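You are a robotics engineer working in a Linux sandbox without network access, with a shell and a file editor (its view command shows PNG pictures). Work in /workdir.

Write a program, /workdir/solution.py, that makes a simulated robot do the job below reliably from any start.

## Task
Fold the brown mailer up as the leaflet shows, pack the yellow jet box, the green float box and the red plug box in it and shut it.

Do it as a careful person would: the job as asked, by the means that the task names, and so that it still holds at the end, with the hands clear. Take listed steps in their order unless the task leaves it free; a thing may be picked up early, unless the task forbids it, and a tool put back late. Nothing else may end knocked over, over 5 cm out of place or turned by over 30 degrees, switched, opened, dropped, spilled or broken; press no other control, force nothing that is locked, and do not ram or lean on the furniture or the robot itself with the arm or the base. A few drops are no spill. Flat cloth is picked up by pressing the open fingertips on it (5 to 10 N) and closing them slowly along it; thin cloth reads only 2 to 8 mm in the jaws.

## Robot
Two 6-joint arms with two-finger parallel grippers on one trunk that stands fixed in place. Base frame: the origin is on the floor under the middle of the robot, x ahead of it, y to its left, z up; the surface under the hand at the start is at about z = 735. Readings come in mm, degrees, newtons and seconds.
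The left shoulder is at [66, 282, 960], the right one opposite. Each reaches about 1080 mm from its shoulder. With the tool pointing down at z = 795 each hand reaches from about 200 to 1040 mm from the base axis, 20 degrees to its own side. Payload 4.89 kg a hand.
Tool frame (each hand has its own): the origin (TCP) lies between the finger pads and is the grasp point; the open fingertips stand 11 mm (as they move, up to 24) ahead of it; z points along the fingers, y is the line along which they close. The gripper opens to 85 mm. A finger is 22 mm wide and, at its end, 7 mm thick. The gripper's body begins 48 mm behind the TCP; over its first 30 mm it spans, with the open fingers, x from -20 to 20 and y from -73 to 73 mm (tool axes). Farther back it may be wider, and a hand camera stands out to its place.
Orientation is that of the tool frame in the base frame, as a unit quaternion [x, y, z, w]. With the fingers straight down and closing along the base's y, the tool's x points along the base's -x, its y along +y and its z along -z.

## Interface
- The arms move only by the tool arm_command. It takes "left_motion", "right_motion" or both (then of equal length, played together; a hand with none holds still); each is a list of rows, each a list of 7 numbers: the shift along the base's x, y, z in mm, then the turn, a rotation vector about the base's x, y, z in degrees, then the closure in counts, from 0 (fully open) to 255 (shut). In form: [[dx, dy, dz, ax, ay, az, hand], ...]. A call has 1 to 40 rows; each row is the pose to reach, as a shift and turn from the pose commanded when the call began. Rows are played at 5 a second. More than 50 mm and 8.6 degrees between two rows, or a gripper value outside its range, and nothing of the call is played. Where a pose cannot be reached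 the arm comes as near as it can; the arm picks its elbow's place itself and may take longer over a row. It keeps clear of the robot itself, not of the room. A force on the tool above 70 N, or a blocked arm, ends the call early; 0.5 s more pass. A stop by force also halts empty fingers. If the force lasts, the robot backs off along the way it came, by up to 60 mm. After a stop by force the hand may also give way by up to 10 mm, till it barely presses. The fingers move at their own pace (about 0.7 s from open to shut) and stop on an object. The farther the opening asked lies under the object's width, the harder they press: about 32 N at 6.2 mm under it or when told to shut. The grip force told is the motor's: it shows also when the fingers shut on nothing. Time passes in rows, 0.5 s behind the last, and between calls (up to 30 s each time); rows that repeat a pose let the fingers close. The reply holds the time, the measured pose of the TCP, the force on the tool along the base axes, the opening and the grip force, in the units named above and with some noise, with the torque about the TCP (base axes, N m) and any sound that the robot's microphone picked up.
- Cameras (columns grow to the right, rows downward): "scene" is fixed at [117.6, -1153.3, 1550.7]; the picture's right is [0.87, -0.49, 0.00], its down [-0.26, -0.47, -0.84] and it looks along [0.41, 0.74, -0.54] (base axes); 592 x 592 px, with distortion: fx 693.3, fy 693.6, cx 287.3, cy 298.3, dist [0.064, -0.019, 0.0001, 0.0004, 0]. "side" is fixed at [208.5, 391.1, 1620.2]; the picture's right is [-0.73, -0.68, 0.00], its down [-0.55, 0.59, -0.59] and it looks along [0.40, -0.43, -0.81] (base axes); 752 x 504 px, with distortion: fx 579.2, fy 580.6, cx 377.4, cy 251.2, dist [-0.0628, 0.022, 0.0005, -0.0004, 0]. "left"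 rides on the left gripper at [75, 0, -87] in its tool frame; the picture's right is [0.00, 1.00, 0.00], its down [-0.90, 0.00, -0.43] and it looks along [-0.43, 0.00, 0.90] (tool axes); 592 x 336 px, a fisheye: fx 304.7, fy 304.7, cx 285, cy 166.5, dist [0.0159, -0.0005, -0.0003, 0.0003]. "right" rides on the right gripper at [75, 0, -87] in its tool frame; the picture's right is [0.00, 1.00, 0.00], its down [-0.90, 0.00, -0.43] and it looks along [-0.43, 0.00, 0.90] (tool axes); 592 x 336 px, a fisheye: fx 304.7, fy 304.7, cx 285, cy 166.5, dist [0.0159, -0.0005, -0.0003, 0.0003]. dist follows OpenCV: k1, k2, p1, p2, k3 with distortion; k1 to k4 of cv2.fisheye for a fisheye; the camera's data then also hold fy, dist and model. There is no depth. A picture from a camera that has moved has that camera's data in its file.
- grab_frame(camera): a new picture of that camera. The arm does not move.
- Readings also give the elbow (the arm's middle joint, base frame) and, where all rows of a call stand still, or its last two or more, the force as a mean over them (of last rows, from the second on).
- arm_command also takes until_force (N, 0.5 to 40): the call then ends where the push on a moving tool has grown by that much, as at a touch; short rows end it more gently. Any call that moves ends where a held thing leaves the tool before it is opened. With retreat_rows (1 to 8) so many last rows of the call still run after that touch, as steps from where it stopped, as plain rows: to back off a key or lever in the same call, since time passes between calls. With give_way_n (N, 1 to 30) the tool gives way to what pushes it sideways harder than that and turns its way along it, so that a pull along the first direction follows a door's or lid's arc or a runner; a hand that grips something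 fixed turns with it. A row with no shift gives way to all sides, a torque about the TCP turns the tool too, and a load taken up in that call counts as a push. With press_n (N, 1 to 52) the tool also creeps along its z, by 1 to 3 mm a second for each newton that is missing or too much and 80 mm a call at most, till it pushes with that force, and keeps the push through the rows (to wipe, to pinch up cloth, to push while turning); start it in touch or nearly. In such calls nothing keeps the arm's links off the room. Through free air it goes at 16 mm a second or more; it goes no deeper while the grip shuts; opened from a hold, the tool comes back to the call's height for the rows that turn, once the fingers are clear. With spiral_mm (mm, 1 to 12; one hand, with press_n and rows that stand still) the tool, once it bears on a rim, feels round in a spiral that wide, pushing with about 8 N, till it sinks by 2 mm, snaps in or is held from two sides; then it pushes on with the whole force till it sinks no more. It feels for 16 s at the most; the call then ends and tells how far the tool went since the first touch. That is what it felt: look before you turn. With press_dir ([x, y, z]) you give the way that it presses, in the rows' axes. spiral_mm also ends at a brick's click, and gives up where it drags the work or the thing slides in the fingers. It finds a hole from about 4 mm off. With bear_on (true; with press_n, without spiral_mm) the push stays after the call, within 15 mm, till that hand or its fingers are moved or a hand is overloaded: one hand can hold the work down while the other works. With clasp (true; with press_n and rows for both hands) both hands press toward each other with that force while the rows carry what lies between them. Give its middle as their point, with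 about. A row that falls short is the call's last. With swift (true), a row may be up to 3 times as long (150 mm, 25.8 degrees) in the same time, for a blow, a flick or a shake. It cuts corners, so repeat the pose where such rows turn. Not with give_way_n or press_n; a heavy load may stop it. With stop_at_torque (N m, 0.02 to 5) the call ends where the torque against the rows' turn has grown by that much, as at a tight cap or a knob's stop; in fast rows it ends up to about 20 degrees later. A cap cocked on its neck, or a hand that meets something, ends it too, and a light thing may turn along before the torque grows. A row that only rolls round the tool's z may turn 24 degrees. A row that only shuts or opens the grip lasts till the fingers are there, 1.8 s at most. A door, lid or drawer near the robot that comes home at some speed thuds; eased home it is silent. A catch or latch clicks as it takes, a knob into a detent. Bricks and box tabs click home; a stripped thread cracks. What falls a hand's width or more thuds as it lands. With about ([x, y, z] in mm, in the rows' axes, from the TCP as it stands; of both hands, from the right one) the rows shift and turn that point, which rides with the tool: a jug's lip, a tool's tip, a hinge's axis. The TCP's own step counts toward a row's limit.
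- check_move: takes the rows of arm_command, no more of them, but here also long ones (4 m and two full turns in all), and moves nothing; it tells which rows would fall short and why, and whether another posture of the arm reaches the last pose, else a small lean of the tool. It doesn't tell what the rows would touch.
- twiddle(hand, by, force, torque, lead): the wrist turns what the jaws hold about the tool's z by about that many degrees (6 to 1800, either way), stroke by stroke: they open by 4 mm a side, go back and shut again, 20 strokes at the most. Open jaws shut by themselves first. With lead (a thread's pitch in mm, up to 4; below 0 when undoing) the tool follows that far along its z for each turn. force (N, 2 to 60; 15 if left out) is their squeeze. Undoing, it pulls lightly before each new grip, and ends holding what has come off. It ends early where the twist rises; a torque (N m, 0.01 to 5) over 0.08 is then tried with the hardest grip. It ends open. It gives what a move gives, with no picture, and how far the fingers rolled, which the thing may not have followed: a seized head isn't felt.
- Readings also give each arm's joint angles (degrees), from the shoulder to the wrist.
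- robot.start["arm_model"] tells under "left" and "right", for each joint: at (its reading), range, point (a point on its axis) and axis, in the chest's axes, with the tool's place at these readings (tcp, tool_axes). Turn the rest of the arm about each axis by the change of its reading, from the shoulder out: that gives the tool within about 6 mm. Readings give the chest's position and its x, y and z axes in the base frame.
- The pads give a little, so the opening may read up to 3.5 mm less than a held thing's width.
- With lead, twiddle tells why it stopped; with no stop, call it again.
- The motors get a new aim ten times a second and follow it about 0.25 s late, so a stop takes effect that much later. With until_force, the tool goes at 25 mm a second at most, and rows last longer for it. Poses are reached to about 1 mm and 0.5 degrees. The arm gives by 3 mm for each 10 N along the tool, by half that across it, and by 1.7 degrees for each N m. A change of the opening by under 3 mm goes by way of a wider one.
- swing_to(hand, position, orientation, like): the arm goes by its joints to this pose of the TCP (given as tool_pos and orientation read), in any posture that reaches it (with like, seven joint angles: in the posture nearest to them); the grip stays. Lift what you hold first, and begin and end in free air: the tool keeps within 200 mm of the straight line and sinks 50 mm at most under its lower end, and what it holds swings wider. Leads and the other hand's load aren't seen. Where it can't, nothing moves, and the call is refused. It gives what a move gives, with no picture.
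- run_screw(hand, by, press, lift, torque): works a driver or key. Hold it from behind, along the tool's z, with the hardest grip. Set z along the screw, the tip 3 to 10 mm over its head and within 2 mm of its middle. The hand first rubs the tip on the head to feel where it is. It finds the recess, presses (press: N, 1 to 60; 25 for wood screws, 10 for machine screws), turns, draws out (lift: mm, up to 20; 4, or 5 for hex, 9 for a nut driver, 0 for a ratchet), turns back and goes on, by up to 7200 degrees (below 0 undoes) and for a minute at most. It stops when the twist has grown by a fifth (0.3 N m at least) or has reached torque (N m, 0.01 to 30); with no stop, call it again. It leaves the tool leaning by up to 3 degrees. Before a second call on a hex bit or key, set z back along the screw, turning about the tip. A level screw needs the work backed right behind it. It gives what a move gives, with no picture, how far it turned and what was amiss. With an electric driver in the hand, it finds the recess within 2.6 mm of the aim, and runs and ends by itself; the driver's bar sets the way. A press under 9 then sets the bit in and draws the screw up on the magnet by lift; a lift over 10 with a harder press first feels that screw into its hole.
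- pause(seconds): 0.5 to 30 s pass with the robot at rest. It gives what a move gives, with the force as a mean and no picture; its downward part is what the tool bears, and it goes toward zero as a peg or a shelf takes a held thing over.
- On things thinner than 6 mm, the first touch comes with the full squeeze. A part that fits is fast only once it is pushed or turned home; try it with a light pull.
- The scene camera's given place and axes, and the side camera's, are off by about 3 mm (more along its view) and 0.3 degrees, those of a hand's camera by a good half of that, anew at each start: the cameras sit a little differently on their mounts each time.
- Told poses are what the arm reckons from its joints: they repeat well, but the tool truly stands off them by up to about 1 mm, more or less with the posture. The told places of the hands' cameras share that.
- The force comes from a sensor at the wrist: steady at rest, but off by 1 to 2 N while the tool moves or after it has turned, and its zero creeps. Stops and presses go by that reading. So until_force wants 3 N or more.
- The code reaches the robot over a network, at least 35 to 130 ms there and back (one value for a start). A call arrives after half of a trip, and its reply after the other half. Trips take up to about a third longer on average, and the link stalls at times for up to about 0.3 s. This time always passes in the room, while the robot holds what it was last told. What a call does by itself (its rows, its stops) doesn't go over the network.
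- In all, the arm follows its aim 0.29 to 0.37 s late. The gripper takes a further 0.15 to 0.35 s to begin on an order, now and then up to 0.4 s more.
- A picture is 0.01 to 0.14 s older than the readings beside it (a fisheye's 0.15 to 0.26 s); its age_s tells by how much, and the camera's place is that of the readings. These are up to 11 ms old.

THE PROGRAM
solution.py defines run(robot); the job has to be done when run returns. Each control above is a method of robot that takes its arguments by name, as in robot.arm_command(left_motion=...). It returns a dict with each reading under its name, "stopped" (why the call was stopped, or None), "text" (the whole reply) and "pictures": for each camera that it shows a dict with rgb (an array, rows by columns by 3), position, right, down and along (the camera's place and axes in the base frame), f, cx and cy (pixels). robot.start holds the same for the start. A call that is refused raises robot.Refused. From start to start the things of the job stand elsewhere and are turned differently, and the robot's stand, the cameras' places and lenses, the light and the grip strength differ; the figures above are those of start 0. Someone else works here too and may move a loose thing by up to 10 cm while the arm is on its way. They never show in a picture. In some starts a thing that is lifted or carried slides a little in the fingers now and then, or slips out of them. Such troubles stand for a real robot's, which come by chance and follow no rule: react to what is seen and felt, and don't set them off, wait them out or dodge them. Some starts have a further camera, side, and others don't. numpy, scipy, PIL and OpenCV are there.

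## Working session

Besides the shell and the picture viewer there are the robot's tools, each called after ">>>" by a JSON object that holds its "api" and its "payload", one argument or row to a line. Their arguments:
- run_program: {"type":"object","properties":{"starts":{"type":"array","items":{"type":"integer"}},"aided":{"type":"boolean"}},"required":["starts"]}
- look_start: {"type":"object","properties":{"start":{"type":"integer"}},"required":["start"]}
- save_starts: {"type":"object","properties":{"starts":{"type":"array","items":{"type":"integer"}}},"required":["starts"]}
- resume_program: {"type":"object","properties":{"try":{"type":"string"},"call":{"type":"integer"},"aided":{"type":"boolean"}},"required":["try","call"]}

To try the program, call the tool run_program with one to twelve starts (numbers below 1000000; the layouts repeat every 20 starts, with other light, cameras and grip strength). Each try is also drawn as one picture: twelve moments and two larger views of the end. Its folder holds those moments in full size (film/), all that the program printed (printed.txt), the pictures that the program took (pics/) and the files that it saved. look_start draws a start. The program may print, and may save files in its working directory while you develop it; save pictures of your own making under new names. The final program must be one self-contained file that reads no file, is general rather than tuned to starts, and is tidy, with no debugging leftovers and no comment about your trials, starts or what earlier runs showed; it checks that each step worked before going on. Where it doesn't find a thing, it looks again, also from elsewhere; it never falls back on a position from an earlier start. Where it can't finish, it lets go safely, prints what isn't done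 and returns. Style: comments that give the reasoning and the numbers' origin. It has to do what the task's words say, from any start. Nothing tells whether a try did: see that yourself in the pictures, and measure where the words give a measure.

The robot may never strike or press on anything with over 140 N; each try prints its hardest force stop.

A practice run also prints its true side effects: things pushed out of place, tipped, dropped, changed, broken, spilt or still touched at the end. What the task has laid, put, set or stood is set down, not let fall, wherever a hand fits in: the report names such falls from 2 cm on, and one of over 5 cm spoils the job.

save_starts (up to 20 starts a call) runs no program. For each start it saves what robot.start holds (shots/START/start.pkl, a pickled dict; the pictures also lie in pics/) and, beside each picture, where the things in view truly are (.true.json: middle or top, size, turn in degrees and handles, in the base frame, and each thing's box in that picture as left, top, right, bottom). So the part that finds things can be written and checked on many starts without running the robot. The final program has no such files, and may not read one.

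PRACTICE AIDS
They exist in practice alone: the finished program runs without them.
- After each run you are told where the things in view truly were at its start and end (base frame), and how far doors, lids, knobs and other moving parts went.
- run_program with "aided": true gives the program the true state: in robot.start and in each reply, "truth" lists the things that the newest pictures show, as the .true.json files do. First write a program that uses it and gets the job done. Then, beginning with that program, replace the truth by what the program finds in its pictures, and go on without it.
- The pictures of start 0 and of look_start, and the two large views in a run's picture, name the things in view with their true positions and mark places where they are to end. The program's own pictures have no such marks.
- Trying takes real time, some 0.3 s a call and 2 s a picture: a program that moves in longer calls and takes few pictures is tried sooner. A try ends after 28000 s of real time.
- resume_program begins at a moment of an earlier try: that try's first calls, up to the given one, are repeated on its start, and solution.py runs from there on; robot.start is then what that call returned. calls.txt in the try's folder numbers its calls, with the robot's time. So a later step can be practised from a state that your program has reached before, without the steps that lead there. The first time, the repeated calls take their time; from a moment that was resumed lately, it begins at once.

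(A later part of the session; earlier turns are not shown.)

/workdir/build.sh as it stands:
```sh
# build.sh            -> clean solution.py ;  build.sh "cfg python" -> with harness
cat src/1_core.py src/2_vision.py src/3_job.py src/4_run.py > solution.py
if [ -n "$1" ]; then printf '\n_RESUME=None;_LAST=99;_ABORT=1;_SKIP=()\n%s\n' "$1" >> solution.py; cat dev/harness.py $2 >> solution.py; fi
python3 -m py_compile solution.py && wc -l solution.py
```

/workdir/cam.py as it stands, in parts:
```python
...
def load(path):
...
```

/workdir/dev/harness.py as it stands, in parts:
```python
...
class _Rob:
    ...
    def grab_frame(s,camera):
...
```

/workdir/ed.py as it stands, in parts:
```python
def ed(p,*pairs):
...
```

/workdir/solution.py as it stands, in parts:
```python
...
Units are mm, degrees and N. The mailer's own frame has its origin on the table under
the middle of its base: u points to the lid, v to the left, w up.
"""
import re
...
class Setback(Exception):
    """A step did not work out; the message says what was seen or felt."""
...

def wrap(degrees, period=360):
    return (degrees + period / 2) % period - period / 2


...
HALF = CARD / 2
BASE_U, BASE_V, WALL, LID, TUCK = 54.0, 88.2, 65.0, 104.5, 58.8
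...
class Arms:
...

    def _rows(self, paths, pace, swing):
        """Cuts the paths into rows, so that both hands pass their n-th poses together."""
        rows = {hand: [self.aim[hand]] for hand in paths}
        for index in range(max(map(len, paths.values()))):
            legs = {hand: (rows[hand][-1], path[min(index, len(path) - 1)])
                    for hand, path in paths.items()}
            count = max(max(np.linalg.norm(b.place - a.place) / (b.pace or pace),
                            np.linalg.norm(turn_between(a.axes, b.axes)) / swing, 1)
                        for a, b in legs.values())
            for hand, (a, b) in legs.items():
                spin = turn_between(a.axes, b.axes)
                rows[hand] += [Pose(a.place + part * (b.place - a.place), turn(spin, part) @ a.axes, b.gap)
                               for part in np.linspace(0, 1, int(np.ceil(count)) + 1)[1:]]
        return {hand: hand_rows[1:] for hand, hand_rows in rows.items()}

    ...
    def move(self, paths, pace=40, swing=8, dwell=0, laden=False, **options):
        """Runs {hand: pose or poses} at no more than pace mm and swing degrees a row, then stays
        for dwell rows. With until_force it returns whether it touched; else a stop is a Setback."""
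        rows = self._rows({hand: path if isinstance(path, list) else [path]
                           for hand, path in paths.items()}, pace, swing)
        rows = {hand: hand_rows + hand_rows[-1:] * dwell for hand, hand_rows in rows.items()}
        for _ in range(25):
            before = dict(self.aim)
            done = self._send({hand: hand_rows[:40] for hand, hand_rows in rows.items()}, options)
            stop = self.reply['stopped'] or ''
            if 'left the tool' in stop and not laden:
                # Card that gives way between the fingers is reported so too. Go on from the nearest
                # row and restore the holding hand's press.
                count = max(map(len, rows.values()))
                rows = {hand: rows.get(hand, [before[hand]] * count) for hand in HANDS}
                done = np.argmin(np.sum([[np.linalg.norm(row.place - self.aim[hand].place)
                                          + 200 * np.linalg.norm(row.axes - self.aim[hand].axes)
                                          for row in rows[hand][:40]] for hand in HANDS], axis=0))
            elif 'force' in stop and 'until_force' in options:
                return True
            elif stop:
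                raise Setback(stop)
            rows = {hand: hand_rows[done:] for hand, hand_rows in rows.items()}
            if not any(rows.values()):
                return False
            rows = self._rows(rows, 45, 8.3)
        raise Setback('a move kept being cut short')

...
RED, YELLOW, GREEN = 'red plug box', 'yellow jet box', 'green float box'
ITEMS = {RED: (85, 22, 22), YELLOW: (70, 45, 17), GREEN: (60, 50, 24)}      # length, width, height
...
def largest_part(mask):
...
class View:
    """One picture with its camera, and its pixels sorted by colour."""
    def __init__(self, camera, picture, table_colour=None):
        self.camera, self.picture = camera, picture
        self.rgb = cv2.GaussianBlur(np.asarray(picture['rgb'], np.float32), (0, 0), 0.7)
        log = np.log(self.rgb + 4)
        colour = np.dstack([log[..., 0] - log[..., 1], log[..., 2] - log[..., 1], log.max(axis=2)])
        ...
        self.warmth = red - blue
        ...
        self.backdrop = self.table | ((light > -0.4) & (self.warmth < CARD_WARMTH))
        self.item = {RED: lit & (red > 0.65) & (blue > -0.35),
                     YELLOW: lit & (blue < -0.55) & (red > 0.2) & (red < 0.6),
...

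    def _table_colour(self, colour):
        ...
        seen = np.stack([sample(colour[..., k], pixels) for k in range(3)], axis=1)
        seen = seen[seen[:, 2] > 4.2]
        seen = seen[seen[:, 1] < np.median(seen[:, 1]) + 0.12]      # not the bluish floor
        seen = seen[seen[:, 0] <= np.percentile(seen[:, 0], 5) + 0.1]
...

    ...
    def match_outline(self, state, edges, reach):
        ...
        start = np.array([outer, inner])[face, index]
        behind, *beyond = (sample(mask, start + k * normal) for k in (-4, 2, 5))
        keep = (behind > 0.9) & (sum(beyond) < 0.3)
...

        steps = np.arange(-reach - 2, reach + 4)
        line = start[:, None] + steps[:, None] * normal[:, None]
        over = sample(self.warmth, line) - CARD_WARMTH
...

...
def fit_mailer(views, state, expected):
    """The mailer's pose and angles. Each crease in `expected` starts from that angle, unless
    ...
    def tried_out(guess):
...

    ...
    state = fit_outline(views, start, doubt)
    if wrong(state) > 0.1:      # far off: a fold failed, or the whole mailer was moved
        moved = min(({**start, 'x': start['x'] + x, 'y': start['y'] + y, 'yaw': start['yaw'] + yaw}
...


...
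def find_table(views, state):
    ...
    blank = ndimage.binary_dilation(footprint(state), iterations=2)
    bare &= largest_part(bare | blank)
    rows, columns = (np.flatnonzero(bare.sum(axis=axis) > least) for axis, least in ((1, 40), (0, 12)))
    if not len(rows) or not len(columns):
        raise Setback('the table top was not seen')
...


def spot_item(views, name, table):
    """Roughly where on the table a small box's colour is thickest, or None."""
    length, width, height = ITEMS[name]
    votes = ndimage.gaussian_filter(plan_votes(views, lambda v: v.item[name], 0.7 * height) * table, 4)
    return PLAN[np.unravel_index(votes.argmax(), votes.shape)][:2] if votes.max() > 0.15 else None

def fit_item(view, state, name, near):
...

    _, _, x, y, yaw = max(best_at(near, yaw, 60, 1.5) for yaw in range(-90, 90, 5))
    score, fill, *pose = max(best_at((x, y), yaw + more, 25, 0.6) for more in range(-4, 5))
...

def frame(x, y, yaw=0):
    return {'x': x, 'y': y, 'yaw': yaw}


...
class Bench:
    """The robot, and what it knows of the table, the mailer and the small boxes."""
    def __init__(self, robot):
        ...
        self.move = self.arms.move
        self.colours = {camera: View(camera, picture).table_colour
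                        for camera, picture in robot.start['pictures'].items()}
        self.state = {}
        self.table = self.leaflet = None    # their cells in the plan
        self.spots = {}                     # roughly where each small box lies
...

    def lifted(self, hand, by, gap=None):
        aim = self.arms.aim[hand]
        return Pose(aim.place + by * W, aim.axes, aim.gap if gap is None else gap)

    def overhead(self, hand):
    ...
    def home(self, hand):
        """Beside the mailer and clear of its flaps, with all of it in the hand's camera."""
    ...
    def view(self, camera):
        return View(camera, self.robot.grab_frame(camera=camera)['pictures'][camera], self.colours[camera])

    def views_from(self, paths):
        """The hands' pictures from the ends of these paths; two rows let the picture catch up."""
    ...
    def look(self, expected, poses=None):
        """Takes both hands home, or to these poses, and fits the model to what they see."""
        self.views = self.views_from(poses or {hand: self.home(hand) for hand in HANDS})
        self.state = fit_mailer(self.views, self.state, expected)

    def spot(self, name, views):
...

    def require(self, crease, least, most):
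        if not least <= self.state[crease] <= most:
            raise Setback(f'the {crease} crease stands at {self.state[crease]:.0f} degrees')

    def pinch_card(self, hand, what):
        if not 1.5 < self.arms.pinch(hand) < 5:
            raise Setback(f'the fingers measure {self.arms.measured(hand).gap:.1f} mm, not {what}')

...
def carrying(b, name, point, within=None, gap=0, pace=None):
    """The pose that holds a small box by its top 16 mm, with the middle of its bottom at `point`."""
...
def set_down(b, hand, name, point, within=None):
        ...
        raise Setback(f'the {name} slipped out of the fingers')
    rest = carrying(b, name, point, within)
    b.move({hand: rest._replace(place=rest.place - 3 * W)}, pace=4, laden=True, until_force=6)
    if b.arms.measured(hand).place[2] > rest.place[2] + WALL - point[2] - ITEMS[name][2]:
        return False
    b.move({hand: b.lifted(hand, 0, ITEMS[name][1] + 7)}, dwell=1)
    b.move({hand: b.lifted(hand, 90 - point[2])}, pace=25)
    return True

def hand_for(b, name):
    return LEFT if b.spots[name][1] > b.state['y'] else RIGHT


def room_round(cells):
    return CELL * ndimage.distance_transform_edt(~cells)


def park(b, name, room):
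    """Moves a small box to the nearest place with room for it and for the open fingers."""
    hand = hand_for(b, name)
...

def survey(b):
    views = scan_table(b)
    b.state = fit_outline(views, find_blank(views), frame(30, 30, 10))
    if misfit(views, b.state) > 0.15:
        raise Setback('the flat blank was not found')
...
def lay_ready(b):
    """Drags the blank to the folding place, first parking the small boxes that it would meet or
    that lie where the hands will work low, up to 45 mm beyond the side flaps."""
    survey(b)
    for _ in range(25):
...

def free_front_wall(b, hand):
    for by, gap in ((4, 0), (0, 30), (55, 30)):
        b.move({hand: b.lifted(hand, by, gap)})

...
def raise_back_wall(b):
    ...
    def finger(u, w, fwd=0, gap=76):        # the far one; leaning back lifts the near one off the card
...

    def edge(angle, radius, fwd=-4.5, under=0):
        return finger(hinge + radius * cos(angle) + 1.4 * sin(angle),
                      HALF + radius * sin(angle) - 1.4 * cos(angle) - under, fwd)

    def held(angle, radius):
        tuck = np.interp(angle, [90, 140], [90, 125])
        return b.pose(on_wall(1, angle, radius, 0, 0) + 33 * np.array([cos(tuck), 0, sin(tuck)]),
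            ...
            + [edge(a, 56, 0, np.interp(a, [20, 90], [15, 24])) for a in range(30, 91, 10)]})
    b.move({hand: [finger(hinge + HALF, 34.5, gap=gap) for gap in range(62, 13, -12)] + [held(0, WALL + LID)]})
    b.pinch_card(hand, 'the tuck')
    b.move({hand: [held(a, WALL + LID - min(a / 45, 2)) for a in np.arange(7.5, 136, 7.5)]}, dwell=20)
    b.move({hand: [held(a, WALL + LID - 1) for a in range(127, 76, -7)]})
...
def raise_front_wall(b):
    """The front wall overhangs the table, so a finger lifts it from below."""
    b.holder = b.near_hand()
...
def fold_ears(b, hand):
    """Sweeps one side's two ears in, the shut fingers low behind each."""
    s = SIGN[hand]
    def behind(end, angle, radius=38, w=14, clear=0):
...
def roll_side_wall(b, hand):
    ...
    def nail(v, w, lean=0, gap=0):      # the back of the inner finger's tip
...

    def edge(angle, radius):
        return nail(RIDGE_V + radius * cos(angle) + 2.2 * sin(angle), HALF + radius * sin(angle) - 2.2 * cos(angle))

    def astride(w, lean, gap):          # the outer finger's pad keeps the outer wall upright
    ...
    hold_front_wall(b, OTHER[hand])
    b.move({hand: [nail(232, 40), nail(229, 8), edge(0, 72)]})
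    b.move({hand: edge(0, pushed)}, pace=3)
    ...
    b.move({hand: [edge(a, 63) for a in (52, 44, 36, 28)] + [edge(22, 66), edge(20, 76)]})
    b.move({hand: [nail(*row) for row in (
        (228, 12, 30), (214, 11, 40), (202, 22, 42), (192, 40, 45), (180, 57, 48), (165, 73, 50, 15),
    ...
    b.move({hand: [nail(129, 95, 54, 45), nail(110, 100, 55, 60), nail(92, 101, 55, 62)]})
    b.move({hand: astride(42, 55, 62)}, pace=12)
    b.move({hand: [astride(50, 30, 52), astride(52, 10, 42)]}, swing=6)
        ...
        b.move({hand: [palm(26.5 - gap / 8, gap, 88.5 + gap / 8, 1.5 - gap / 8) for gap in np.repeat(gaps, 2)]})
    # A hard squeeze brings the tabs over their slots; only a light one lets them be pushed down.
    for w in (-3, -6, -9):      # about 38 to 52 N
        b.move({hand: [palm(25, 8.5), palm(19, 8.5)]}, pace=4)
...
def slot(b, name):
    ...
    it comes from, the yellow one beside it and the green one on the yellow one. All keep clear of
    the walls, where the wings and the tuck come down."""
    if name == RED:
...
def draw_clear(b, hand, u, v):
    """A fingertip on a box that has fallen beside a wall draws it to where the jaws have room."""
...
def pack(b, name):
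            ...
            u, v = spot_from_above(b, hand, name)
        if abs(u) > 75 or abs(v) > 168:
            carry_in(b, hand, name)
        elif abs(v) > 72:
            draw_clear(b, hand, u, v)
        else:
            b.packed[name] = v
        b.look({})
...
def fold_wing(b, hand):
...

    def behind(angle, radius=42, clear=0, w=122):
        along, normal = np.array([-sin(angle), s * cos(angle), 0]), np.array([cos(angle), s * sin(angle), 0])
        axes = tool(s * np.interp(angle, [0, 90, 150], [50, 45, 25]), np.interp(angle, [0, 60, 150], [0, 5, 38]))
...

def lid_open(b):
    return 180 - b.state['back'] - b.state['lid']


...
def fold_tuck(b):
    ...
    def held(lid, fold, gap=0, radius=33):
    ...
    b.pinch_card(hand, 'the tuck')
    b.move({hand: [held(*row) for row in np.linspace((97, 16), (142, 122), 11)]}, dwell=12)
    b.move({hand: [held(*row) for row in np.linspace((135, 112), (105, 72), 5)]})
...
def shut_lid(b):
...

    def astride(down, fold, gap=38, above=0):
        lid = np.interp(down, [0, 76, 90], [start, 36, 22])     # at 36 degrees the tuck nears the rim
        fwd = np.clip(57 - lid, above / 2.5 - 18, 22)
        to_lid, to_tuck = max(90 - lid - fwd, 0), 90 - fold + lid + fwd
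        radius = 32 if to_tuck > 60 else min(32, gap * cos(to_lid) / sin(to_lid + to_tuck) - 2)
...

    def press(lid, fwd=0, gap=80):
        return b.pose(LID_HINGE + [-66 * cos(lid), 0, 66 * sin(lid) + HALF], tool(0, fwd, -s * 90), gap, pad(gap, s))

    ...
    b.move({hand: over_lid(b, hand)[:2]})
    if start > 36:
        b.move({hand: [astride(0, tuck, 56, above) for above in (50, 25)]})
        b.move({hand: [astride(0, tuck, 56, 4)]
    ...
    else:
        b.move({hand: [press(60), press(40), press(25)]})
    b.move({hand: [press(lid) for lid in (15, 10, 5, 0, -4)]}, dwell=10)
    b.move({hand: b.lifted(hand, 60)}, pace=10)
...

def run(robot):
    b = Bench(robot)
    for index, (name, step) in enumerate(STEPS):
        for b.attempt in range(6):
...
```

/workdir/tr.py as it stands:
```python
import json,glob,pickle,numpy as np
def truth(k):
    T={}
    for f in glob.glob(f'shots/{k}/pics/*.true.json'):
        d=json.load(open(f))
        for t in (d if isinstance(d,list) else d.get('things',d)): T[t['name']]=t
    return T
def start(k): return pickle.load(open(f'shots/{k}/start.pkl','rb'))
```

View /workdir/v/a.png

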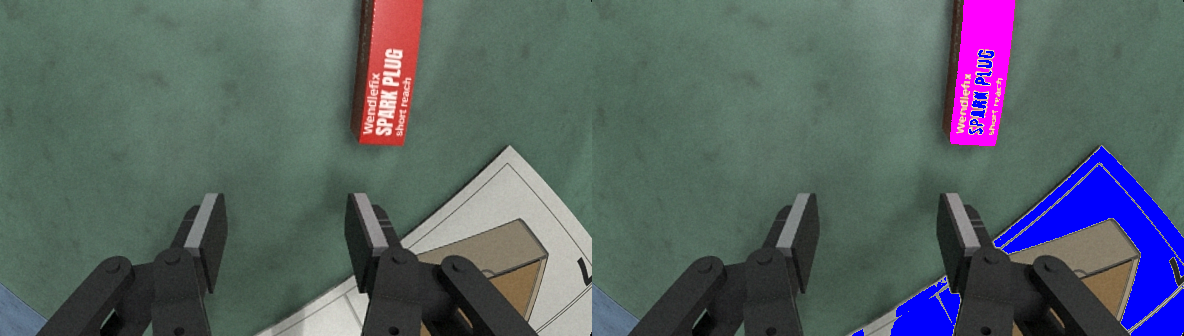

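```bash
cd /workdir && python3 - <<'E'
from ed import *
# ---- behaviour: table colour from the survey's own pictures
ed('3_job','''        self.colours = {camera: View(camera, picture).table_colour
                        for camera, picture in robot.start['pictures'].items()}
        self.state = {}
''','''        self.colours = {}                   # the table's colour in each hand's camera
        self.state = {}                     # the mailer's pose and angles
''','''        return View(camera, self.robot.grab_frame(camera=camera)['pictures'][camera], self.colours[camera])
''','''        view = View(camera, self.robot.grab_frame(camera=camera)['pictures'][camera], self.colours.get(camera))
        self.colours[camera] = view.table_colour
        return view
''','''def survey(b):
    views''','''def survey(b):
    """Finds the blank, the table, the leaflet and the small boxes afresh."""
    b.colours.clear()
    views''')
ed('2_vision','''        seen = seen[seen[:, 2] > 4.2]
''','''        seen = seen[seen[:, 2] > 4.2]                               # in the picture, and not the dark hands
        if len(seen) < 100:
            raise Setback(f'the {self.camera} camera does not show the table')
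''','''    length, width, height = ITEMS[name]
    votes''','''    height = ITEMS[name][2]
    votes''')
E
cp -r src bak/src_044pre && python3 - <<'E'
from ed import *
# ---- comments only
ed('1_core','''the middle of its base: u points to the lid, v to the left, w up.
"""''','''the middle of its base: u points to the lid, v to the left, w up. Waypoints are given
in that frame. Those that touch the card follow from the blank's dimensions and the
swing of its panels; those between leave room for the gripper, whose shut fingertips
are 22 x 14 mm and whose body, 48 mm behind the TCP, is 40 x 146 mm.
"""''',
'''def wrap(degrees, period=360):
''','''def wrap(degrees, period=360):
    """The equivalent angle that is nearest to zero."""
''',
'''    def _rows(self, paths, pace, swing):''','''    def _rows(self, paths, pace, swing):''',
'''        for dwell rows. With until_force it returns whether it touched; else a stop is a Setback."""''',
'''        for dwell rows; the robot allows 50 mm, 8.6 degrees and 40 rows a call. With until_force it
        returns whether it touched. Any other stop is a Setback, as is losing a load when laden."""''',
'''                # row and restore the holding hand's press.''','''                # row (a radian counting as 200 mm) and restore the holding hand's press.''')
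ed('2_vision','''        self.item = {RED''','''        # Each limit lies midway between the box's print and the card or table next to it in hue.
        self.item = {RED'''.replace('Each limit lies midway between','Each limit lies between'),
'''        behind, *beyond''','''        # An edge point is on the silhouette if there is model behind it and none beyond.
        behind, *beyond''',
'''        steps = np.arange(-reach - 2, reach + 4)
''','''        # The outline is where card gives way to backdrop, not to a finger or a small box.
        steps = np.arange(-reach - 2, reach + 4)
''',
'''    if wrong(state) > 0.1:      # far off: a fold failed, or the whole mailer was moved''',
'''    if wrong(state) > 0.1:      # about one panel's area: a fold failed, or the mailer was moved up to 10 cm''',
'''    bare &= largest_part(bare | blank)
''','''    bare &= largest_part(bare | blank)
    # The top is the rectangle of rows with over 200 mm of table in them and columns with over 60 mm.
''',
'''    _, _, x, y, yaw = max''','''    # A coarse search in steps of 5 degrees and 1.5 mm, then a fine one round its best.
    _, _, x, y, yaw = max''')
ed('3_job',
'''def frame(x, y, yaw=0):
''','''def frame(x, y, yaw=0):
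    """A frame on the table, in the form of the mailer's state."""
''',
'''    def lifted(self, hand, by, gap=None):
''','''    def lifted(self, hand, by, gap=None):
        """The hand's present aim, so much higher and perhaps with another opening."""
''',
'''    def require(self, crease, least, most):
''','''    def require(self, crease, least, most):
        """The limits are the angles from which the next steps can still go on."""
''',
'''    def pinch_card(self, hand, what):
''','''    def pinch_card(self, hand, what):
        """Shuts the fingers and makes sure that they hold one layer of the 3 mm card."""
''',
'''    rest = carrying(b, name, point, within)
''','''    rest = carrying(b, name, point, within)
''',
'''    b.move({hand: b.lifted(hand, 0, ITEMS[name][1] + 7)}, dwell=1)
''','''    b.move({hand: b.lifted(hand, 0, ITEMS[name][1] + 7)}, dwell=1)      # no wider than the mailer has room for
''',
'''def hand_for(b, name):
''','''def hand_for(b, name):
    """The hand on a small box's side of the mailer."""
''',
'''def room_round(cells):
''','''def room_round(cells):
    """Each plan cell's distance from the nearest of these."""
''',
'''    """Moves a small box to the nearest place with room for it and for the open fingers."""''',
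'''    """Moves a small box to the nearest place within easy reach that has room for it and for the
    open gripper, which stands out 73 mm. `room` is the distance from the blank's way."""''',
'''    """Drags the blank to the folding place, first parking the small boxes that it would meet or
    that lie where the hands will work low, up to 45 mm beyond the side flaps."""''',
'''    """Drags the blank to the folding place, first parking the small boxes that it would meet or
    that lie where the hands will work low, up to 45 mm beyond the side flaps. A box reaches 45 mm
    from its middle, which is known to about 20 mm."""''',
'''def free_front_wall(b, hand):
''','''def free_front_wall(b, hand):
    """Takes the press off first, then opens and rises over the wall."""
''',
# raise back
'''    def edge(angle, radius, fwd=-4.5, under=0):
''','''    def edge(angle, radius, fwd=-4.5, under=0):     # that finger at the edge of the tuck, raised by an angle
''',
'''    def held(angle, radius):
''','''    def held(angle, radius):                # the tuck pinched 33 mm from its crease, the wall at an angle
''',
'''    b.move({hand: [finger(hinge + HALF, 34.5''','''    # The jaws close in steps toward the far finger, which keeps the tuck upright.
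    b.move({hand: [finger(hinge + HALF, 34.5''',
'''    b.move({hand: [held(a, WALL + LID - min(''','''    # With 2 mm of slack the blank is not dragged. Bent to 135 degrees, the wall stays at about 70.
    b.move({hand: [held(a, WALL + LID - min(''',
'''    """The front wall overhangs the table, so a finger lifts it from below."""''',
'''    """The front wall overhangs the table, so a finger lifts it from below. It goes only to upright
    for now, since the other hand holds the base, and springs back to about 45 degrees."""''',
'''    """Sweeps one side's two ears in, the shut fingers low behind each."""''',
'''    """Sweeps one side's two ears in to 160 degrees. The shut fingers go low behind each and 38 mm
    out along its 50, where they bend the ear's crease rather than the wall's."""''',
# side wall
'''    def edge(angle, radius):
        return nail(''','''    def edge(angle, radius):            # that tip at the inner wall's edge, 66 mm from the wall's top
        return nail(''',
'''    b.move({hand: [nail(232, 40)''','''    # Pushed by 5 mm, lifted and let down, the edge stays high enough for the finger to get under.
    b.move({hand: [nail(232, 40)''',
'''    b.move({hand: [nail(*row) for row in (''','''    # From below, the finger follows the flap's arc up and over the rim while the jaws open round it.
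    b.move({hand: [nail(*row) for row in (''',
'''    b.move({hand: astride(42, 55, 62)}''','''    # Astride the wall, the hand rights itself, and so the inner finger turns the inner wall down.
    b.move({hand: astride(42, 55, 62)}''',
'''    # A hard squeeze brings the tabs over their slots; only a light one lets them be pushed down.
''','''    # The double wall is nearly 10 mm thick. A hard squeeze (3 mm) brings the tabs over their slots;
    # only a light one (8.5 mm) lets them be pushed down.
''',
'''    the walls, where the wings and the tuck come down."""''','''    the walls, where the wings and the tuck come down, and 10 mm apart, for a finger."""''',
'''        if abs(u) > 75 or abs(v) > 168:
''','''        if abs(u) > 75 or abs(v) > 168:         # the open gripper has room beside the wall
''',
'''        elif abs(v) > 72:
            draw_clear(b, hand, u, v)
        else:
''','''        elif abs(v) > 72:
            draw_clear(b, hand, u, v)
        else:                                   # it has slipped into the mailer
''',
'''    def behind(angle, radius=42, clear=0, w=122):
''','''    def behind(angle, radius=42, clear=0, w=122):       # halfway up the lid, where the wing is widest
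''',
'''def lid_open(b):
''','''def lid_open(b):
    """The lid's angle above level."""
''',
'''    b.move({hand: [held(*row) for row in np.linspace((97, 16)''','''    # The rows are (lid, fold). Bent to 122 degrees, the tuck stays at about 67.
    b.move({hand: [held(*row) for row in np.linspace((97, 16)''',
'''    def astride(down, fold, gap=38, above=0):
''','''    def astride(down, fold, gap=38, above=0):       # the near finger on the tuck; down runs from 0 to 90
''',
'''        to_lid, to_tuck = ''','''        # The jaws, the lid and the tuck form a triangle, which tells where the near finger bears.
        to_lid, to_tuck = ''',
'''    def press(lid, fwd=0, gap=80):
''','''    def press(lid, fwd=0, gap=80):      # the far finger on the lid, the near one outside the front wall
''',
'''    if start > 36:
''','''    if start > 36:      # curled to 114 degrees, the tuck's edge passes well inside the front wall
''',
'''    else:
        b.move({hand: [press(60)''','''    else:               # the tuck is in already
        b.move({hand: [press(60)''')
ed('4_run','''def run(robot):
''','''def run(robot):
    """Takes the steps in order. After a setback the hands let go, look again and repeat the step."""
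''')
E
python3 - <<'E'
import ast
def norm(d):
    t=ast.parse(''.join(open(f'/workdir/{d}/{n}.py').read() for n in('1_core','2_vision','3_job','4_run')))
    for n in ast.walk(t):
        if isinstance(n,(ast.FunctionDef,ast.ClassDef,ast.Module)) and ast.get_docstring(n): n.body=n.body[1:]
    return ast.dump(t)
print(norm('src')==norm('bak/src_044pre'))
E
sh build.sh; awk 'length>118{print FNR": "length}' solution.py; grep -n -i "trial\|start \|starts\|truth\|debug\|open(\|run [0-9]" solution.py | grep -v lid_open | cut -c1-150
```

```text
True
1271 solution.py
216:        self.clicks += sum(line.count('click') for line in text.splitlines() if line.startswith('heard'))
355:        start = np.array([outer, inner])[face, index]
357:        behind, *beyond = (sample(mask, start + k * normal) for k in (-4, 2, 5))
359:        face, index, normal, start = face[keep], index[keep], normal[keep], start[keep]
412:    """The mailer's pose and angles. Each crease in `expected` starts from that angle, unless
420:    wrong, start = partial(misfit, views), {**state, **expected}
1217:    if start > 36:      # curled to 114 degrees, the tuck's edge passes well inside the front wall
```

```bash
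cd /workdir && cat > fake.py <<'E'
# crash test: blind / empty-table pictures at every step
import numpy as np,pickle,warnings,sys,io,contextlib
warnings.simplefilter('error')
import solution as S
from tr import start
s=start(0)
class R:
    class Refused(Exception): pass
    def __init__(r,col): r.start=s; r.rep=dict(s,stopped=None,text=''); r.col=col
    def arm_command(r,**k):
        for h in S.HANDS:
            if h+'_motion' in k:
                m=np.array(k[h+'_motion']); assert len(m)<=40 and np.isfinite(m).all(); row=m[-1]
                r.rep[h+'_tool_pos']=np.array(r.rep[h+'_tool_pos'])+row[:3]
                r.rep[h+'_orientation']=(S.Rotation.from_rotvec(row[3:6],degrees=True)*S.Rotation.from_quat(r.rep[h+'_orientation'])).as_quat(); r.rep[h+'_opening']=85-row[6]/3
        return dict(r.rep)
    def grab_frame(r,camera):
        p=dict(s['pictures'][camera]); p['rgb']=np.zeros_like(p['rgb'])+np.uint8(r.col); return {'pictures':{camera:p}}
for col in([0,0,0],[90,120,100]):
    S.run(R(col))
for i,(n,step) in list(enumerate(S.STEPS))[1:]:
    b=S.Bench(R([90,120,100])); d=pickle.load(open(f'runs/043_start40/step{i}.pkl','rb'))
    for k in('colours','state','table','leaflet','spots','locked','packed'): setattr(b,k,d[k])
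    b.views=[S.View(c,p,d['colours'][c]) for c,p in d['views']]
    try: step(b); print(n,'PASSED?!')
    except S.Setback as e: print(n,':',e)
E
time timeout 560 python3 fake.py | cut -c1-130 | uniq -c
```

```text
      6 Could not lay the blank ready: the left camera does not show the table
      1 Not done: lay the blank ready, raise the back wall, raise the front wall, square the back wall, square the front wall, fold the le
      6 Could not lay the blank ready: the flat blank was not found
      1 Not done: lay the blank ready, raise the back wall, raise the front wall, square the back wall, square the front wall, fold the le
      1 raise the back wall : the fingers measure 0.0 mm, not the tuck
      1 raise the front wall : the mailer does not look as it should
      1 square the back wall : the mailer does not look as it should
      1 square the front wall : the mailer does not look as it should
      1 fold the left ears in : the fingers measure 0.0 mm, not the front wall
      1 fold the right ears in : the fingers measure 0.0 mm, not the front wall
      1 lock the right side wall : the fingers measure 0.0 mm, not the front wall
      1 lock the left side wall : the fingers measure 0.0 mm, not the front wall
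      1 pack the red plug box : the red plug box is not where it was last seen
      1 pack the yellow jet box : the yellow jet box is not where it was last seen
      1 pack the green float box : the green float box is not where it was last seen
      1 fold the right wing : the fingers measure 0.0 mm, not the lid
      1 fold the left wing : the fingers measure 0.0 mm, not the lid
      1 fold the tuck : the fingers measure 0.0 mm, not the tuck
      1 shut the lid : the mailer does not look as it shouldException ignored in: <_io.FileIO name='shots/0/start.pkl' mode='rb' closefd=True>
Traceback (most recent call last):
  File "/workdir/tr.py", line 8, in start
    def start(k): return pickle.load(open(f'shots/{k}/start.pkl','rb'))
ResourceWarning: unclosed file <_io.BufferedReader name='shots/0/start.pkl'>
Exception ignored in: <_io.FileIO name='runs/043_start40/step1.pkl' mode='rb' closefd=True>
Traceback (most recent call last):
  File "/workdir/fake.py", line 22, in <module>
    b=S.Bench(R([90,120,100])); d=pickle.load(open(f'runs/043_start40/step{i}.pkl','rb'))
ResourceWarning: unclosed file <_io.BufferedReader name='runs/043_start40/step1.pkl'>
Exception ignored in: <_io.FileIO name='runs/043_start40/step2.pkl' mode='rb' closefd=True>
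Traceback (most recent call last):
  File "/workdir/fake.py", line 22, in <module>
    b=S.Bench(R([90,120,100])); d=pickle.load(open(f'runs/043_start40/step{i}.pkl','rb'))
ResourceWarning: unclosed file <_io.BufferedReader name='runs/043_start40/step2.pkl'>
Exception ignored in: <_io.FileIO name='runs/043_start40/step3.pkl' mode='rb' closefd=True>
Traceback (most recent call last):
  File "/workdir/fake.py", line 22, in <module>
    b=S.Bench(R([90,120,100])); d=pickle.load(open(f'runs/043_start40/step{i}.pkl','rb'))
ResourceWarning: unclosed file <_io.BufferedReader name='runs/043_start40/step3.pkl'>
Exception ignored in: <_io.FileIO name='runs/043_start40/step4.pkl' mode='rb' closefd=True>
Traceback (most recent call last):
  File "/workdir/fake.py", line 22, in <module>
    b=S.Bench(R([90,120,100])); d=pickle.load(open(f'runs/043_start40/step{i}.pkl','rb'))
ResourceWarning: unclosed file <_io.BufferedReader name='runs/043_start40/step4.pkl'>
Exception ignored in: <_io.FileIO name='runs/043_start40/step5.pkl' mode='rb' closefd=True>
Traceback (most recent call last):
  File "/workdir/fake.py", line 22, in <module>
    b=S.Bench(R([90,120,100])); d=pickle.load(open(f'runs/043_start40/step{i}.pkl','rb'))
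ResourceWarning: unclosed file <_io.BufferedReader name='runs/043_start40/step5.pkl'>
Exception ignored in: <_io.FileIO name='runs/043_start40/step6.pkl' mode='rb' closefd=True>
Traceback (most recent call last):
  File "/workdir/fake.py", line 22, in <module>
    b=S.Bench(R([90,120,100])); d=pickle.load(open(f'runs/043_start40/step{i}.pkl','rb'))
ResourceWarning: unclosed file <_io.BufferedReader name='runs/043_start40/step6.pkl'>
Exception ignored in: <_io.FileIO name='runs/043_start40/step7.pkl' mode='rb' closefd=True>
Traceback (most recent call last):
  File "/workdir/fake.py", line 22, in <module>
    b=S.Bench(R([90,120,100])); d=pickle.load(open(f'runs/043_start40/step{i}.pkl','rb'))
ResourceWarning: unclosed file <_io.BufferedReader name='runs/043_start40/step7.pkl'>
Exception ignored in: <_io.FileIO name='runs/043_start40/step8.pkl' mode='rb' closefd=True>
Traceback (most recent call last):
  File "/workdir/fake.py", line 22, in <module>
    b=S.Bench(R([90,120,100])); d=pickle.load(open(f'runs/043_start40/step{i}.pkl','rb'))
ResourceWarning: unclosed file <_io.BufferedReader name='runs/043_start40/step8.pkl'>
Exception ignored in: <_io.FileIO name='runs/043_start40/step9.pkl' mode='rb' closefd=True>
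Traceback (most recent call last):
  File "/workdir/fake.py", line 22, in <module>
    b=S.Bench(R([90,120,100])); d=pickle.load(open(f'runs/043_start40/step{i}.pkl','rb'))
ResourceWarning: unclosed file <_io.BufferedReader name='runs/043_start40/step9.pkl'>
Exception ignored in: <_io.FileIO name='runs/043_start40/step10.pkl' mode='rb' closefd=True>
Traceback (most recent call last):
  File "/workdir/fake.py", line 22, in <module>
    b=S.Bench(R([90,120,100])); d=pickle.load(open(f'runs/043_start40/step{i}.pkl','rb'))
ResourceWarning: unclosed file <_io.BufferedReader name='runs/043_start40/step10.pkl'>
Exception ignored in: <_io.FileIO name='runs/043_start40/step11.pkl' mode='rb' closefd=True>
Traceback (most recent call last):
  File "/workdir/fake.py", line 22, in <module>
    b=S.Bench(R([90,120,100])); d=pickle.load(open(f'runs/043_start40/step{i}.pkl','rb'))
ResourceWarning: unclosed file <_io.BufferedReader name='runs/043_start40/step11.pkl'>
Exception ignored in: <_io.FileIO name='runs/043_start40/step12.pkl' mode='rb' closefd=True>
Traceback (most recent call last):
  File "/workdir/fake.py", line 22, in <module>
    b=S.Bench(R([90,120,100])); d=pickle.load(open(f'runs/043_start40/step{i}.pkl','rb'))
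ResourceWarning: unclosed file <_io.BufferedReader name='runs/043_start40/step12.pkl'>
Exception ignored in: <_io.FileIO name='runs/043_start40/step13.pkl' mode='rb' closefd=True>
Traceback (most recent call last):
  File "/workdir/fake.py", line 22, in <module>
    b=S.Bench(R([90,120,100])); d=pickle.load(open(f'runs/043_start40/step{i}.pkl','rb'))
ResourceWarning: unclosed file <_io.BufferedReader name='runs/043_start40/step13.pkl'>
Exception ignored in: <_io.FileIO name='runs/043_start40/step14.pkl' mode='rb' closefd=True>
Traceback (most recent call last):
  File "/workdir/fake.py", line 22, in <module>
    b=S.Bench(R([90,120,100])); d=pickle.load(open(f'runs/043_start40/step{i}.pkl','rb'))
ResourceWarning: unclosed file <_io.BufferedReader name='runs/043_start40/step14.pkl'>
Exception ignored in: <_io.FileIO name='runs/043_start40/step15.pkl' mode='rb' closefd=True>
Traceback (most recent call last):
  File "/workdir/fake.py", line 22, in <module>
    b=S.Bench(R([90,120,100])); d=pickle.load(open(f'runs/043_start40/step{i}.pkl','rb'))
ResourceWarning: unclosed file <_io.BufferedReader name='runs/043_start40/step15.pkl'>

real	0m19.082s
user	0m18.134s
sys	0m0.147s
```

```bash
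cd /workdir && python3 - <<'E'
from ed import *
ed('3_job','''        self.views = self.views_from(poses or {hand: self.home(hand) for hand in HANDS})
        self.state = fit_mailer(self.views, self.state, expected)
''','''        poses = poses or {hand: self.home(hand) for hand in HANDS}
        self.views = self.views_from(poses)
        try:
            self.state = fit_mailer(self.views, self.state, expected)
        except Setback:     # from higher up the cameras take in more of the table
            self.views = self.views_from({hand: self.overhead(hand) for hand in HANDS})
            self.state = fit_mailer(self.views, self.state, expected)
            self.move(poses)
''')
E
sh build.sh && timeout 200 python3 fake.py 2>/dev/null | cut -c1-100 | uniq -c | tail -3; cp -r src bak/src_044; md5sum solution.py; grep -c "_say\|harness" solution.py
```

```text
1277 solution.py
      1 fold the left wing : the fingers measure 0.0 mm, not the lid
      1 fold the tuck : the fingers measure 0.0 mm, not the tuck
      1 shut the lid : the mailer does not look as it should
e95b181776a37ffffa0059d54606b55f  solution.py
0
```

>>> {"api": "run_program", "payload": {
  "starts": [1003,1004,1006,1008,1010,1011,1012,1013,1015,1017]
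}}

```text
start 1003: the program ran to its end; ended at 590 s after 289 calls; force stops 0; side effects: none; picture: runs/044_start1003/film.png
truly, at the start (base frame, mm): brown mailer middle [539.0, -72.0, 736.0], turned -78.0 degrees; yellow jet box middle [602.0, 192.0, 743.0], turned 32.0 degrees; brown mailer inside top [543.0, -71.0, 738.0], turned -78.0 degrees; green float box middle [760.0, 122.0, 747.0], turned 25.0 degrees; red plug box middle [495.0, -365.0, 746.0], turned -92.0 degrees; brown mailer left inner wall middle [499.0, 116.0, 736.0], turned to 0.0 degrees (shut 90.0, open 0.0); brown mailer left lid wing middle [686.0, 63.0, 736.0], turned to 0.0 degrees (shut 90.0, open 0.0); brown mailer left back ear middle [600.0, 53.0, 736.0], turned to 0.0 degrees (shut 90.0, open 0.0); brown mailer left wall top middle [506.0, 82.0, 736.0], turned to 0.0 degrees (shut 90.0, open 0.0); brown mailer left outer wall middle [514.0, 47.0, 736.0], turned to -0.0 degrees (shut 90.0, open 0.0); brown mailer right front ear middle [479.0, -196.0, 736.0], turned to -0.0 degrees (shut 90.0, open 0.0); brown mailer right inner wall middle [579.0, -259.0, 736.0], turned to 0.0 degrees (shut 90.0, open 0.0); brown mailer right wall top middle [572.0, -225.0, 736.0], turned to 0.0 degrees (shut 90.0, open 0.0); brown mailer right outer wall middle [565.0, -190.0, 736.0], turned to -0.0 degrees (shut 90.0, open 0.0); brown mailer lid middle [707.0, -36.0, 736.0], turned to -0.0 degrees (shut 90.0, open 0.0); brown mailer left front ear middle [433.0, 17.0, 736.0], turned to -0.0 degrees (shut 90.0, open 0.0)
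truly, at the end (base frame, mm): brown mailer middle [522.0, -8.0, 736.0], turned -89.0 degrees; yellow jet box middle [524.0, 9.0, 746.0], turned 2.0 degrees; brown mailer inside top [526.0, -8.0, 738.0], turned -89.0 degrees; green float box middle [525.0, 9.0, 767.0], turned 1.0 degrees; red plug box middle [525.0, -38.0, 749.0], turned -179.0 degrees; brown mailer left wall top middle [521.0, 77.0, 801.0], turned to 92.4 degrees (shut 90.0, open 0.0); brown mailer right wall top middle [524.0, -93.0, 802.0], turned to 85.9 degrees (shut 90.0, open 0.0); brown mailer left outer wall middle [521.0, 80.0, 769.0], turned to 89.6 degrees (shut 90.0, open 0.0); brown mailer right outer wall middle [524.0, -97.0, 769.0], turned to 89.6 degrees (shut 90.0, open 0.0); brown mailer left lid wing middle [523.0, 69.0, 775.0], turned to 89.6 degrees (shut 90.0, open 0.0); brown mailer right lid wing middle [526.0, -85.0, 775.0], turned to 91.1 degrees (shut 90.0, open 0.0); brown mailer right inner wall middle [524.0, -89.0, 770.0], turned to 93.4 degrees (shut 90.0, open 0.0); brown mailer left front ear middle [490.0, 76.0, 768.0], turned to 89.5 degrees (shut 90.0, open 0.0); brown mailer left inner wall middle [521.0, 73.0, 769.0], turned to 87.0 degrees (shut 90.0, open 0.0); brown mailer right front ear middle [494.0, -94.0, 768.0], turned to 89.5 degrees (shut 90.0, open 0.0); brown mailer left back ear middle [550.0, 78.0, 767.0], turned to 89.5 degrees (shut 90.0, open 0.0)
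truly, parts that move: brown mailer left inner wall turns from 90 (shut) to 0 (open) degrees: 0 at the start, 0 to 109.7 on the way, 87 at the end; brown mailer left lid wing turns from 90 (shut) to 0 (open) degrees: 0 at the start, 0 to 158.6 on the way, 89.6 at the end; brown mailer left back ear turns from 90 (shut) to 0 (open) degrees: 0 at the start, -72.2 to 154.5 on the way, 89.5 at the end; brown mailer left wall top turns from 90 (shut) to 0 (open) degrees: 0 at the start, 0 to 92.5 on the way, 92.4 at the end; brown mailer left outer wall turns from 90 (shut) to 0 (open) degrees: -0 at the start, -0 to 90.4 on the way, 89.6 at the end; brown mailer right front ear turns from 90 (shut) to 0 (open) degrees: -0 at the start, -69.6 to 158.5 on the way, 89.5 at the end; brown mailer right inner wall turns from 90 (shut) to 0 (open) degrees: 0 at the start, 0 to 131.6 on the way, 93.4 at the end; brown mailer right wall top turns from 90 (shut) to 0 (open) degrees: 0 at the start, -1 to 88.3 on the way, 85.9 at the end
The mailer is folded, packed and shut.

start 1004: the program ran to its end; ended at 812 s after 417 calls; force stops 0; side effects: none; picture: runs/044_start1004/film.png
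truly, at the start (base frame, mm): brown mailer middle [562.0, -25.0, 736.0], turned -94.0 degrees; yellow jet box middle [810.0, 238.0, 743.0], turned -166.0 degrees; brown mailer inside top [566.0, -26.0, 738.0], turned -94.0 degrees; green float box middle [646.0, 343.0, 747.0], turned 105.0 degrees; red plug box middle [647.0, -239.0, 746.0], turned 112.0 degrees; brown mailer left inner wall middle [576.0, 166.0, 736.0], turned to 0.0 degrees (shut 90.0, open 0.0); brown mailer right inner wall middle [547.0, -217.0, 736.0], turned to 0.0 degrees (shut 90.0, open 0.0); brown mailer right wall top middle [550.0, -182.0, 736.0], turned to 0.0 degrees (shut 90.0, open 0.0); brown mailer left wall top middle [573.0, 131.0, 736.0], turned to 0.0 degrees (shut 90.0, open 0.0); brown mailer right outer wall middle [553.0, -146.0, 736.0], turned to -0.0 degrees (shut 90.0, open 0.0); brown mailer right front ear middle [469.0, -127.0, 736.0], turned to -0.0 degrees (shut 90.0, open 0.0); brown mailer left outer wall middle [571.0, 95.0, 736.0], turned to -0.0 degrees (shut 90.0, open 0.0); brown mailer left back ear middle [655.0, 77.0, 736.0], turned to 0.0 degrees (shut 90.0, open 0.0); brown mailer right back ear middle [638.0, -140.0, 736.0], turned to 0.0 degrees (shut 90.0, open 0.0); brown mailer left lid wing middle [740.0, 63.0, 736.0], turned to 0.0 degrees (shut 90.0, open 0.0); brown mailer front wall middle [476.0, -19.0, 736.0], turned to -0.0 degrees (shut 90.0, open 0.0)
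truly, at the end (base frame, mm): brown mailer middle [560.0, 39.0, 736.0], turned -89.0 degrees; yellow jet box middle [562.0, 56.0, 746.0], turned -180.0 degrees; brown mailer inside top [564.0, 39.0, 738.0], turned -89.0 degrees; green float box middle [562.0, 56.0, 767.0], turned -180.0 degrees; red plug box middle [564.0, 9.0, 749.0], turned -179.0 degrees; brown mailer left wall top middle [559.0, 124.0, 801.0], turned to 92.9 degrees (shut 90.0, open 0.0); brown mailer right wall top middle [562.0, -46.0, 801.0], turned to 93.4 degrees (shut 90.0, open 0.0); brown mailer left outer wall middle [559.0, 128.0, 769.0], turned to 89.6 degrees (shut 90.0, open 0.0); brown mailer left lid wing middle [562.0, 116.0, 775.0], turned to 91.2 degrees (shut 90.0, open 0.0); brown mailer right outer wall middle [562.0, -49.0, 769.0], turned to 89.6 degrees (shut 90.0, open 0.0); brown mailer left inner wall middle [559.0, 121.0, 769.0], turned to 86.4 degrees (shut 90.0, open 0.0); brown mailer left front ear middle [529.0, 124.0, 768.0], turned to 89.5 degrees (shut 90.0, open 0.0); brown mailer right lid wing middle [564.0, -37.0, 775.0], turned to 90.6 degrees (shut 90.0, open 0.0); brown mailer right front ear middle [532.0, -46.0, 768.0], turned to 89.5 degrees (shut 90.0, open 0.0); brown mailer left back ear middle [589.0, 125.0, 768.0], turned to 89.5 degrees (shut 90.0, open 0.0); brown mailer right inner wall middle [561.0, -42.0, 769.0], turned to 85.9 degrees (shut 90.0, open 0.0)
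truly, parts that move: brown mailer left inner wall turns from 90 (shut) to 0 (open) degrees: 0 at the start, 0 to 132.7 on the way, 86.4 at the end; brown mailer right inner wall turns from 90 (shut) to 0 (open) degrees: 0 at the start, 0 to 100.9 on the way, 85.9 at the end; brown mailer right wall top turns from 90 (shut) to 0 (open) degrees: 0 at the start, -0.8 to 94.5 on the way, 93.4 at the end; brown mailer left wall top turns from 90 (shut) to 0 (open) degrees: 0 at the start, -0.8 to 94 on the way, 92.9 at the end; brown mailer right outer wall turns from 90 (shut) to 0 (open) degrees: -0 at the start, -0 to 90.4 on the way, 89.6 at the end; brown mailer right front ear turns from 90 (shut) to 0 (open) degrees: -0 at the start, -72.9 to 160.4 on the way, 89.5 at the end; brown mailer left outer wall turns from 90 (shut) to 0 (open) degrees: -0 at the start, -0 to 90.5 on the way, 89.6 at the end; brown mailer left back ear turns from 90 (shut) to 0 (open) degrees: 0 at the start, -73.2 to 154.6 on the way, 89.5 at the end
Could not raise the back wall: the fingers measure 0.0 mm, not the tuck
Could not raise the back wall: the fingers measure 0.0 mm, not the tuck
Could not raise the back wall: the fingers measure 0.0 mm, not the tuck
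The mailer is folded, packed and shut.

start 1006: the program ran to its end; ended at 597 s after 282 calls; force stops 0; side effects: none; picture: runs/044_start1006/film.png
truly, at the start (base frame, mm): brown mailer middle [528.0, -129.0, 736.0], turned -84.0 degrees; yellow jet box middle [597.0, 257.0, 743.0], turned -41.0 degrees; brown mailer inside top [532.0, -129.0, 738.0], turned -84.0 degrees; green float box middle [685.0, 161.0, 747.0], turned -88.0 degrees; red plug box middle [443.0, -527.0, 746.0], turned -32.0 degrees; brown mailer left inner wall middle [508.0, 62.0, 736.0], turned to 0.0 degrees (shut 90.0, open 0.0); brown mailer right inner wall middle [548.0, -320.0, 736.0], turned to 0.0 degrees (shut 90.0, open 0.0); brown mailer left wall top middle [511.0, 27.0, 736.0], turned to 0.0 degrees (shut 90.0, open 0.0); brown mailer right wall top middle [544.0, -285.0, 736.0], turned to 0.0 degrees (shut 90.0, open 0.0); brown mailer left outer wall middle [515.0, -9.0, 736.0], turned to -0.0 degrees (shut 90.0, open 0.0); brown mailer right outer wall middle [541.0, -250.0, 736.0], turned to -0.0 degrees (shut 90.0, open 0.0); brown mailer left back ear middle [601.0, -12.0, 736.0], turned to 0.0 degrees (shut 90.0, open 0.0); brown mailer right front ear middle [455.0, -246.0, 736.0], turned to -0.0 degrees (shut 90.0, open 0.0); mailer leaflet middle [735.0, -465.0, 868.0], turned -85.0 degrees; brown mailer right back ear middle [624.0, -228.0, 736.0], turned to 0.0 degrees (shut 90.0, open 0.0); brown mailer left front ear middle [432.0, -30.0, 736.0], turned to -0.0 degrees (shut 90.0, open 0.0)
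truly, at the end (base frame, mm): brown mailer middle [487.0, -30.0, 736.0], turned -89.0 degrees; yellow jet box middle [490.0, -13.0, 746.0], turned 2.0 degrees; brown mailer inside top [491.0, -30.0, 738.0], turned -89.0 degrees; green float box middle [489.0, -13.0, 767.0], turned 2.0 degrees; red plug box middle [489.0, -57.0, 749.0], turned 1.0 degrees; brown mailer left wall top middle [485.0, 55.0, 801.0], turned to 92.5 degrees (shut 90.0, open 0.0); brown mailer right wall top middle [489.0, -115.0, 801.0], turned to 92.1 degrees (shut 90.0, open 0.0); brown mailer left outer wall middle [484.0, 58.0, 769.0], turned to 89.6 degrees (shut 90.0, open 0.0); brown mailer right outer wall middle [489.0, -119.0, 769.0], turned to 89.6 degrees (shut 90.0, open 0.0); brown mailer left lid wing middle [486.0, 47.0, 775.0], turned to 90.0 degrees (shut 90.0, open 0.0); brown mailer right lid wing middle [490.0, -107.0, 775.0], turned to 91.3 degrees (shut 90.0, open 0.0); brown mailer left front ear middle [454.0, 54.0, 768.0], turned to 89.5 degrees (shut 90.0, open 0.0); brown mailer left inner wall middle [485.0, 51.0, 769.0], turned to 86.9 degrees (shut 90.0, open 0.0); brown mailer right front ear middle [458.0, -116.0, 768.0], turned to 89.5 degrees (shut 90.0, open 0.0); brown mailer right inner wall middle [489.0, -112.0, 769.0], turned to 87.2 degrees (shut 90.0, open 0.0); brown mailer left back ear middle [514.0, 56.0, 767.0], turned to 89.5 degrees (shut 90.0, open 0.0)
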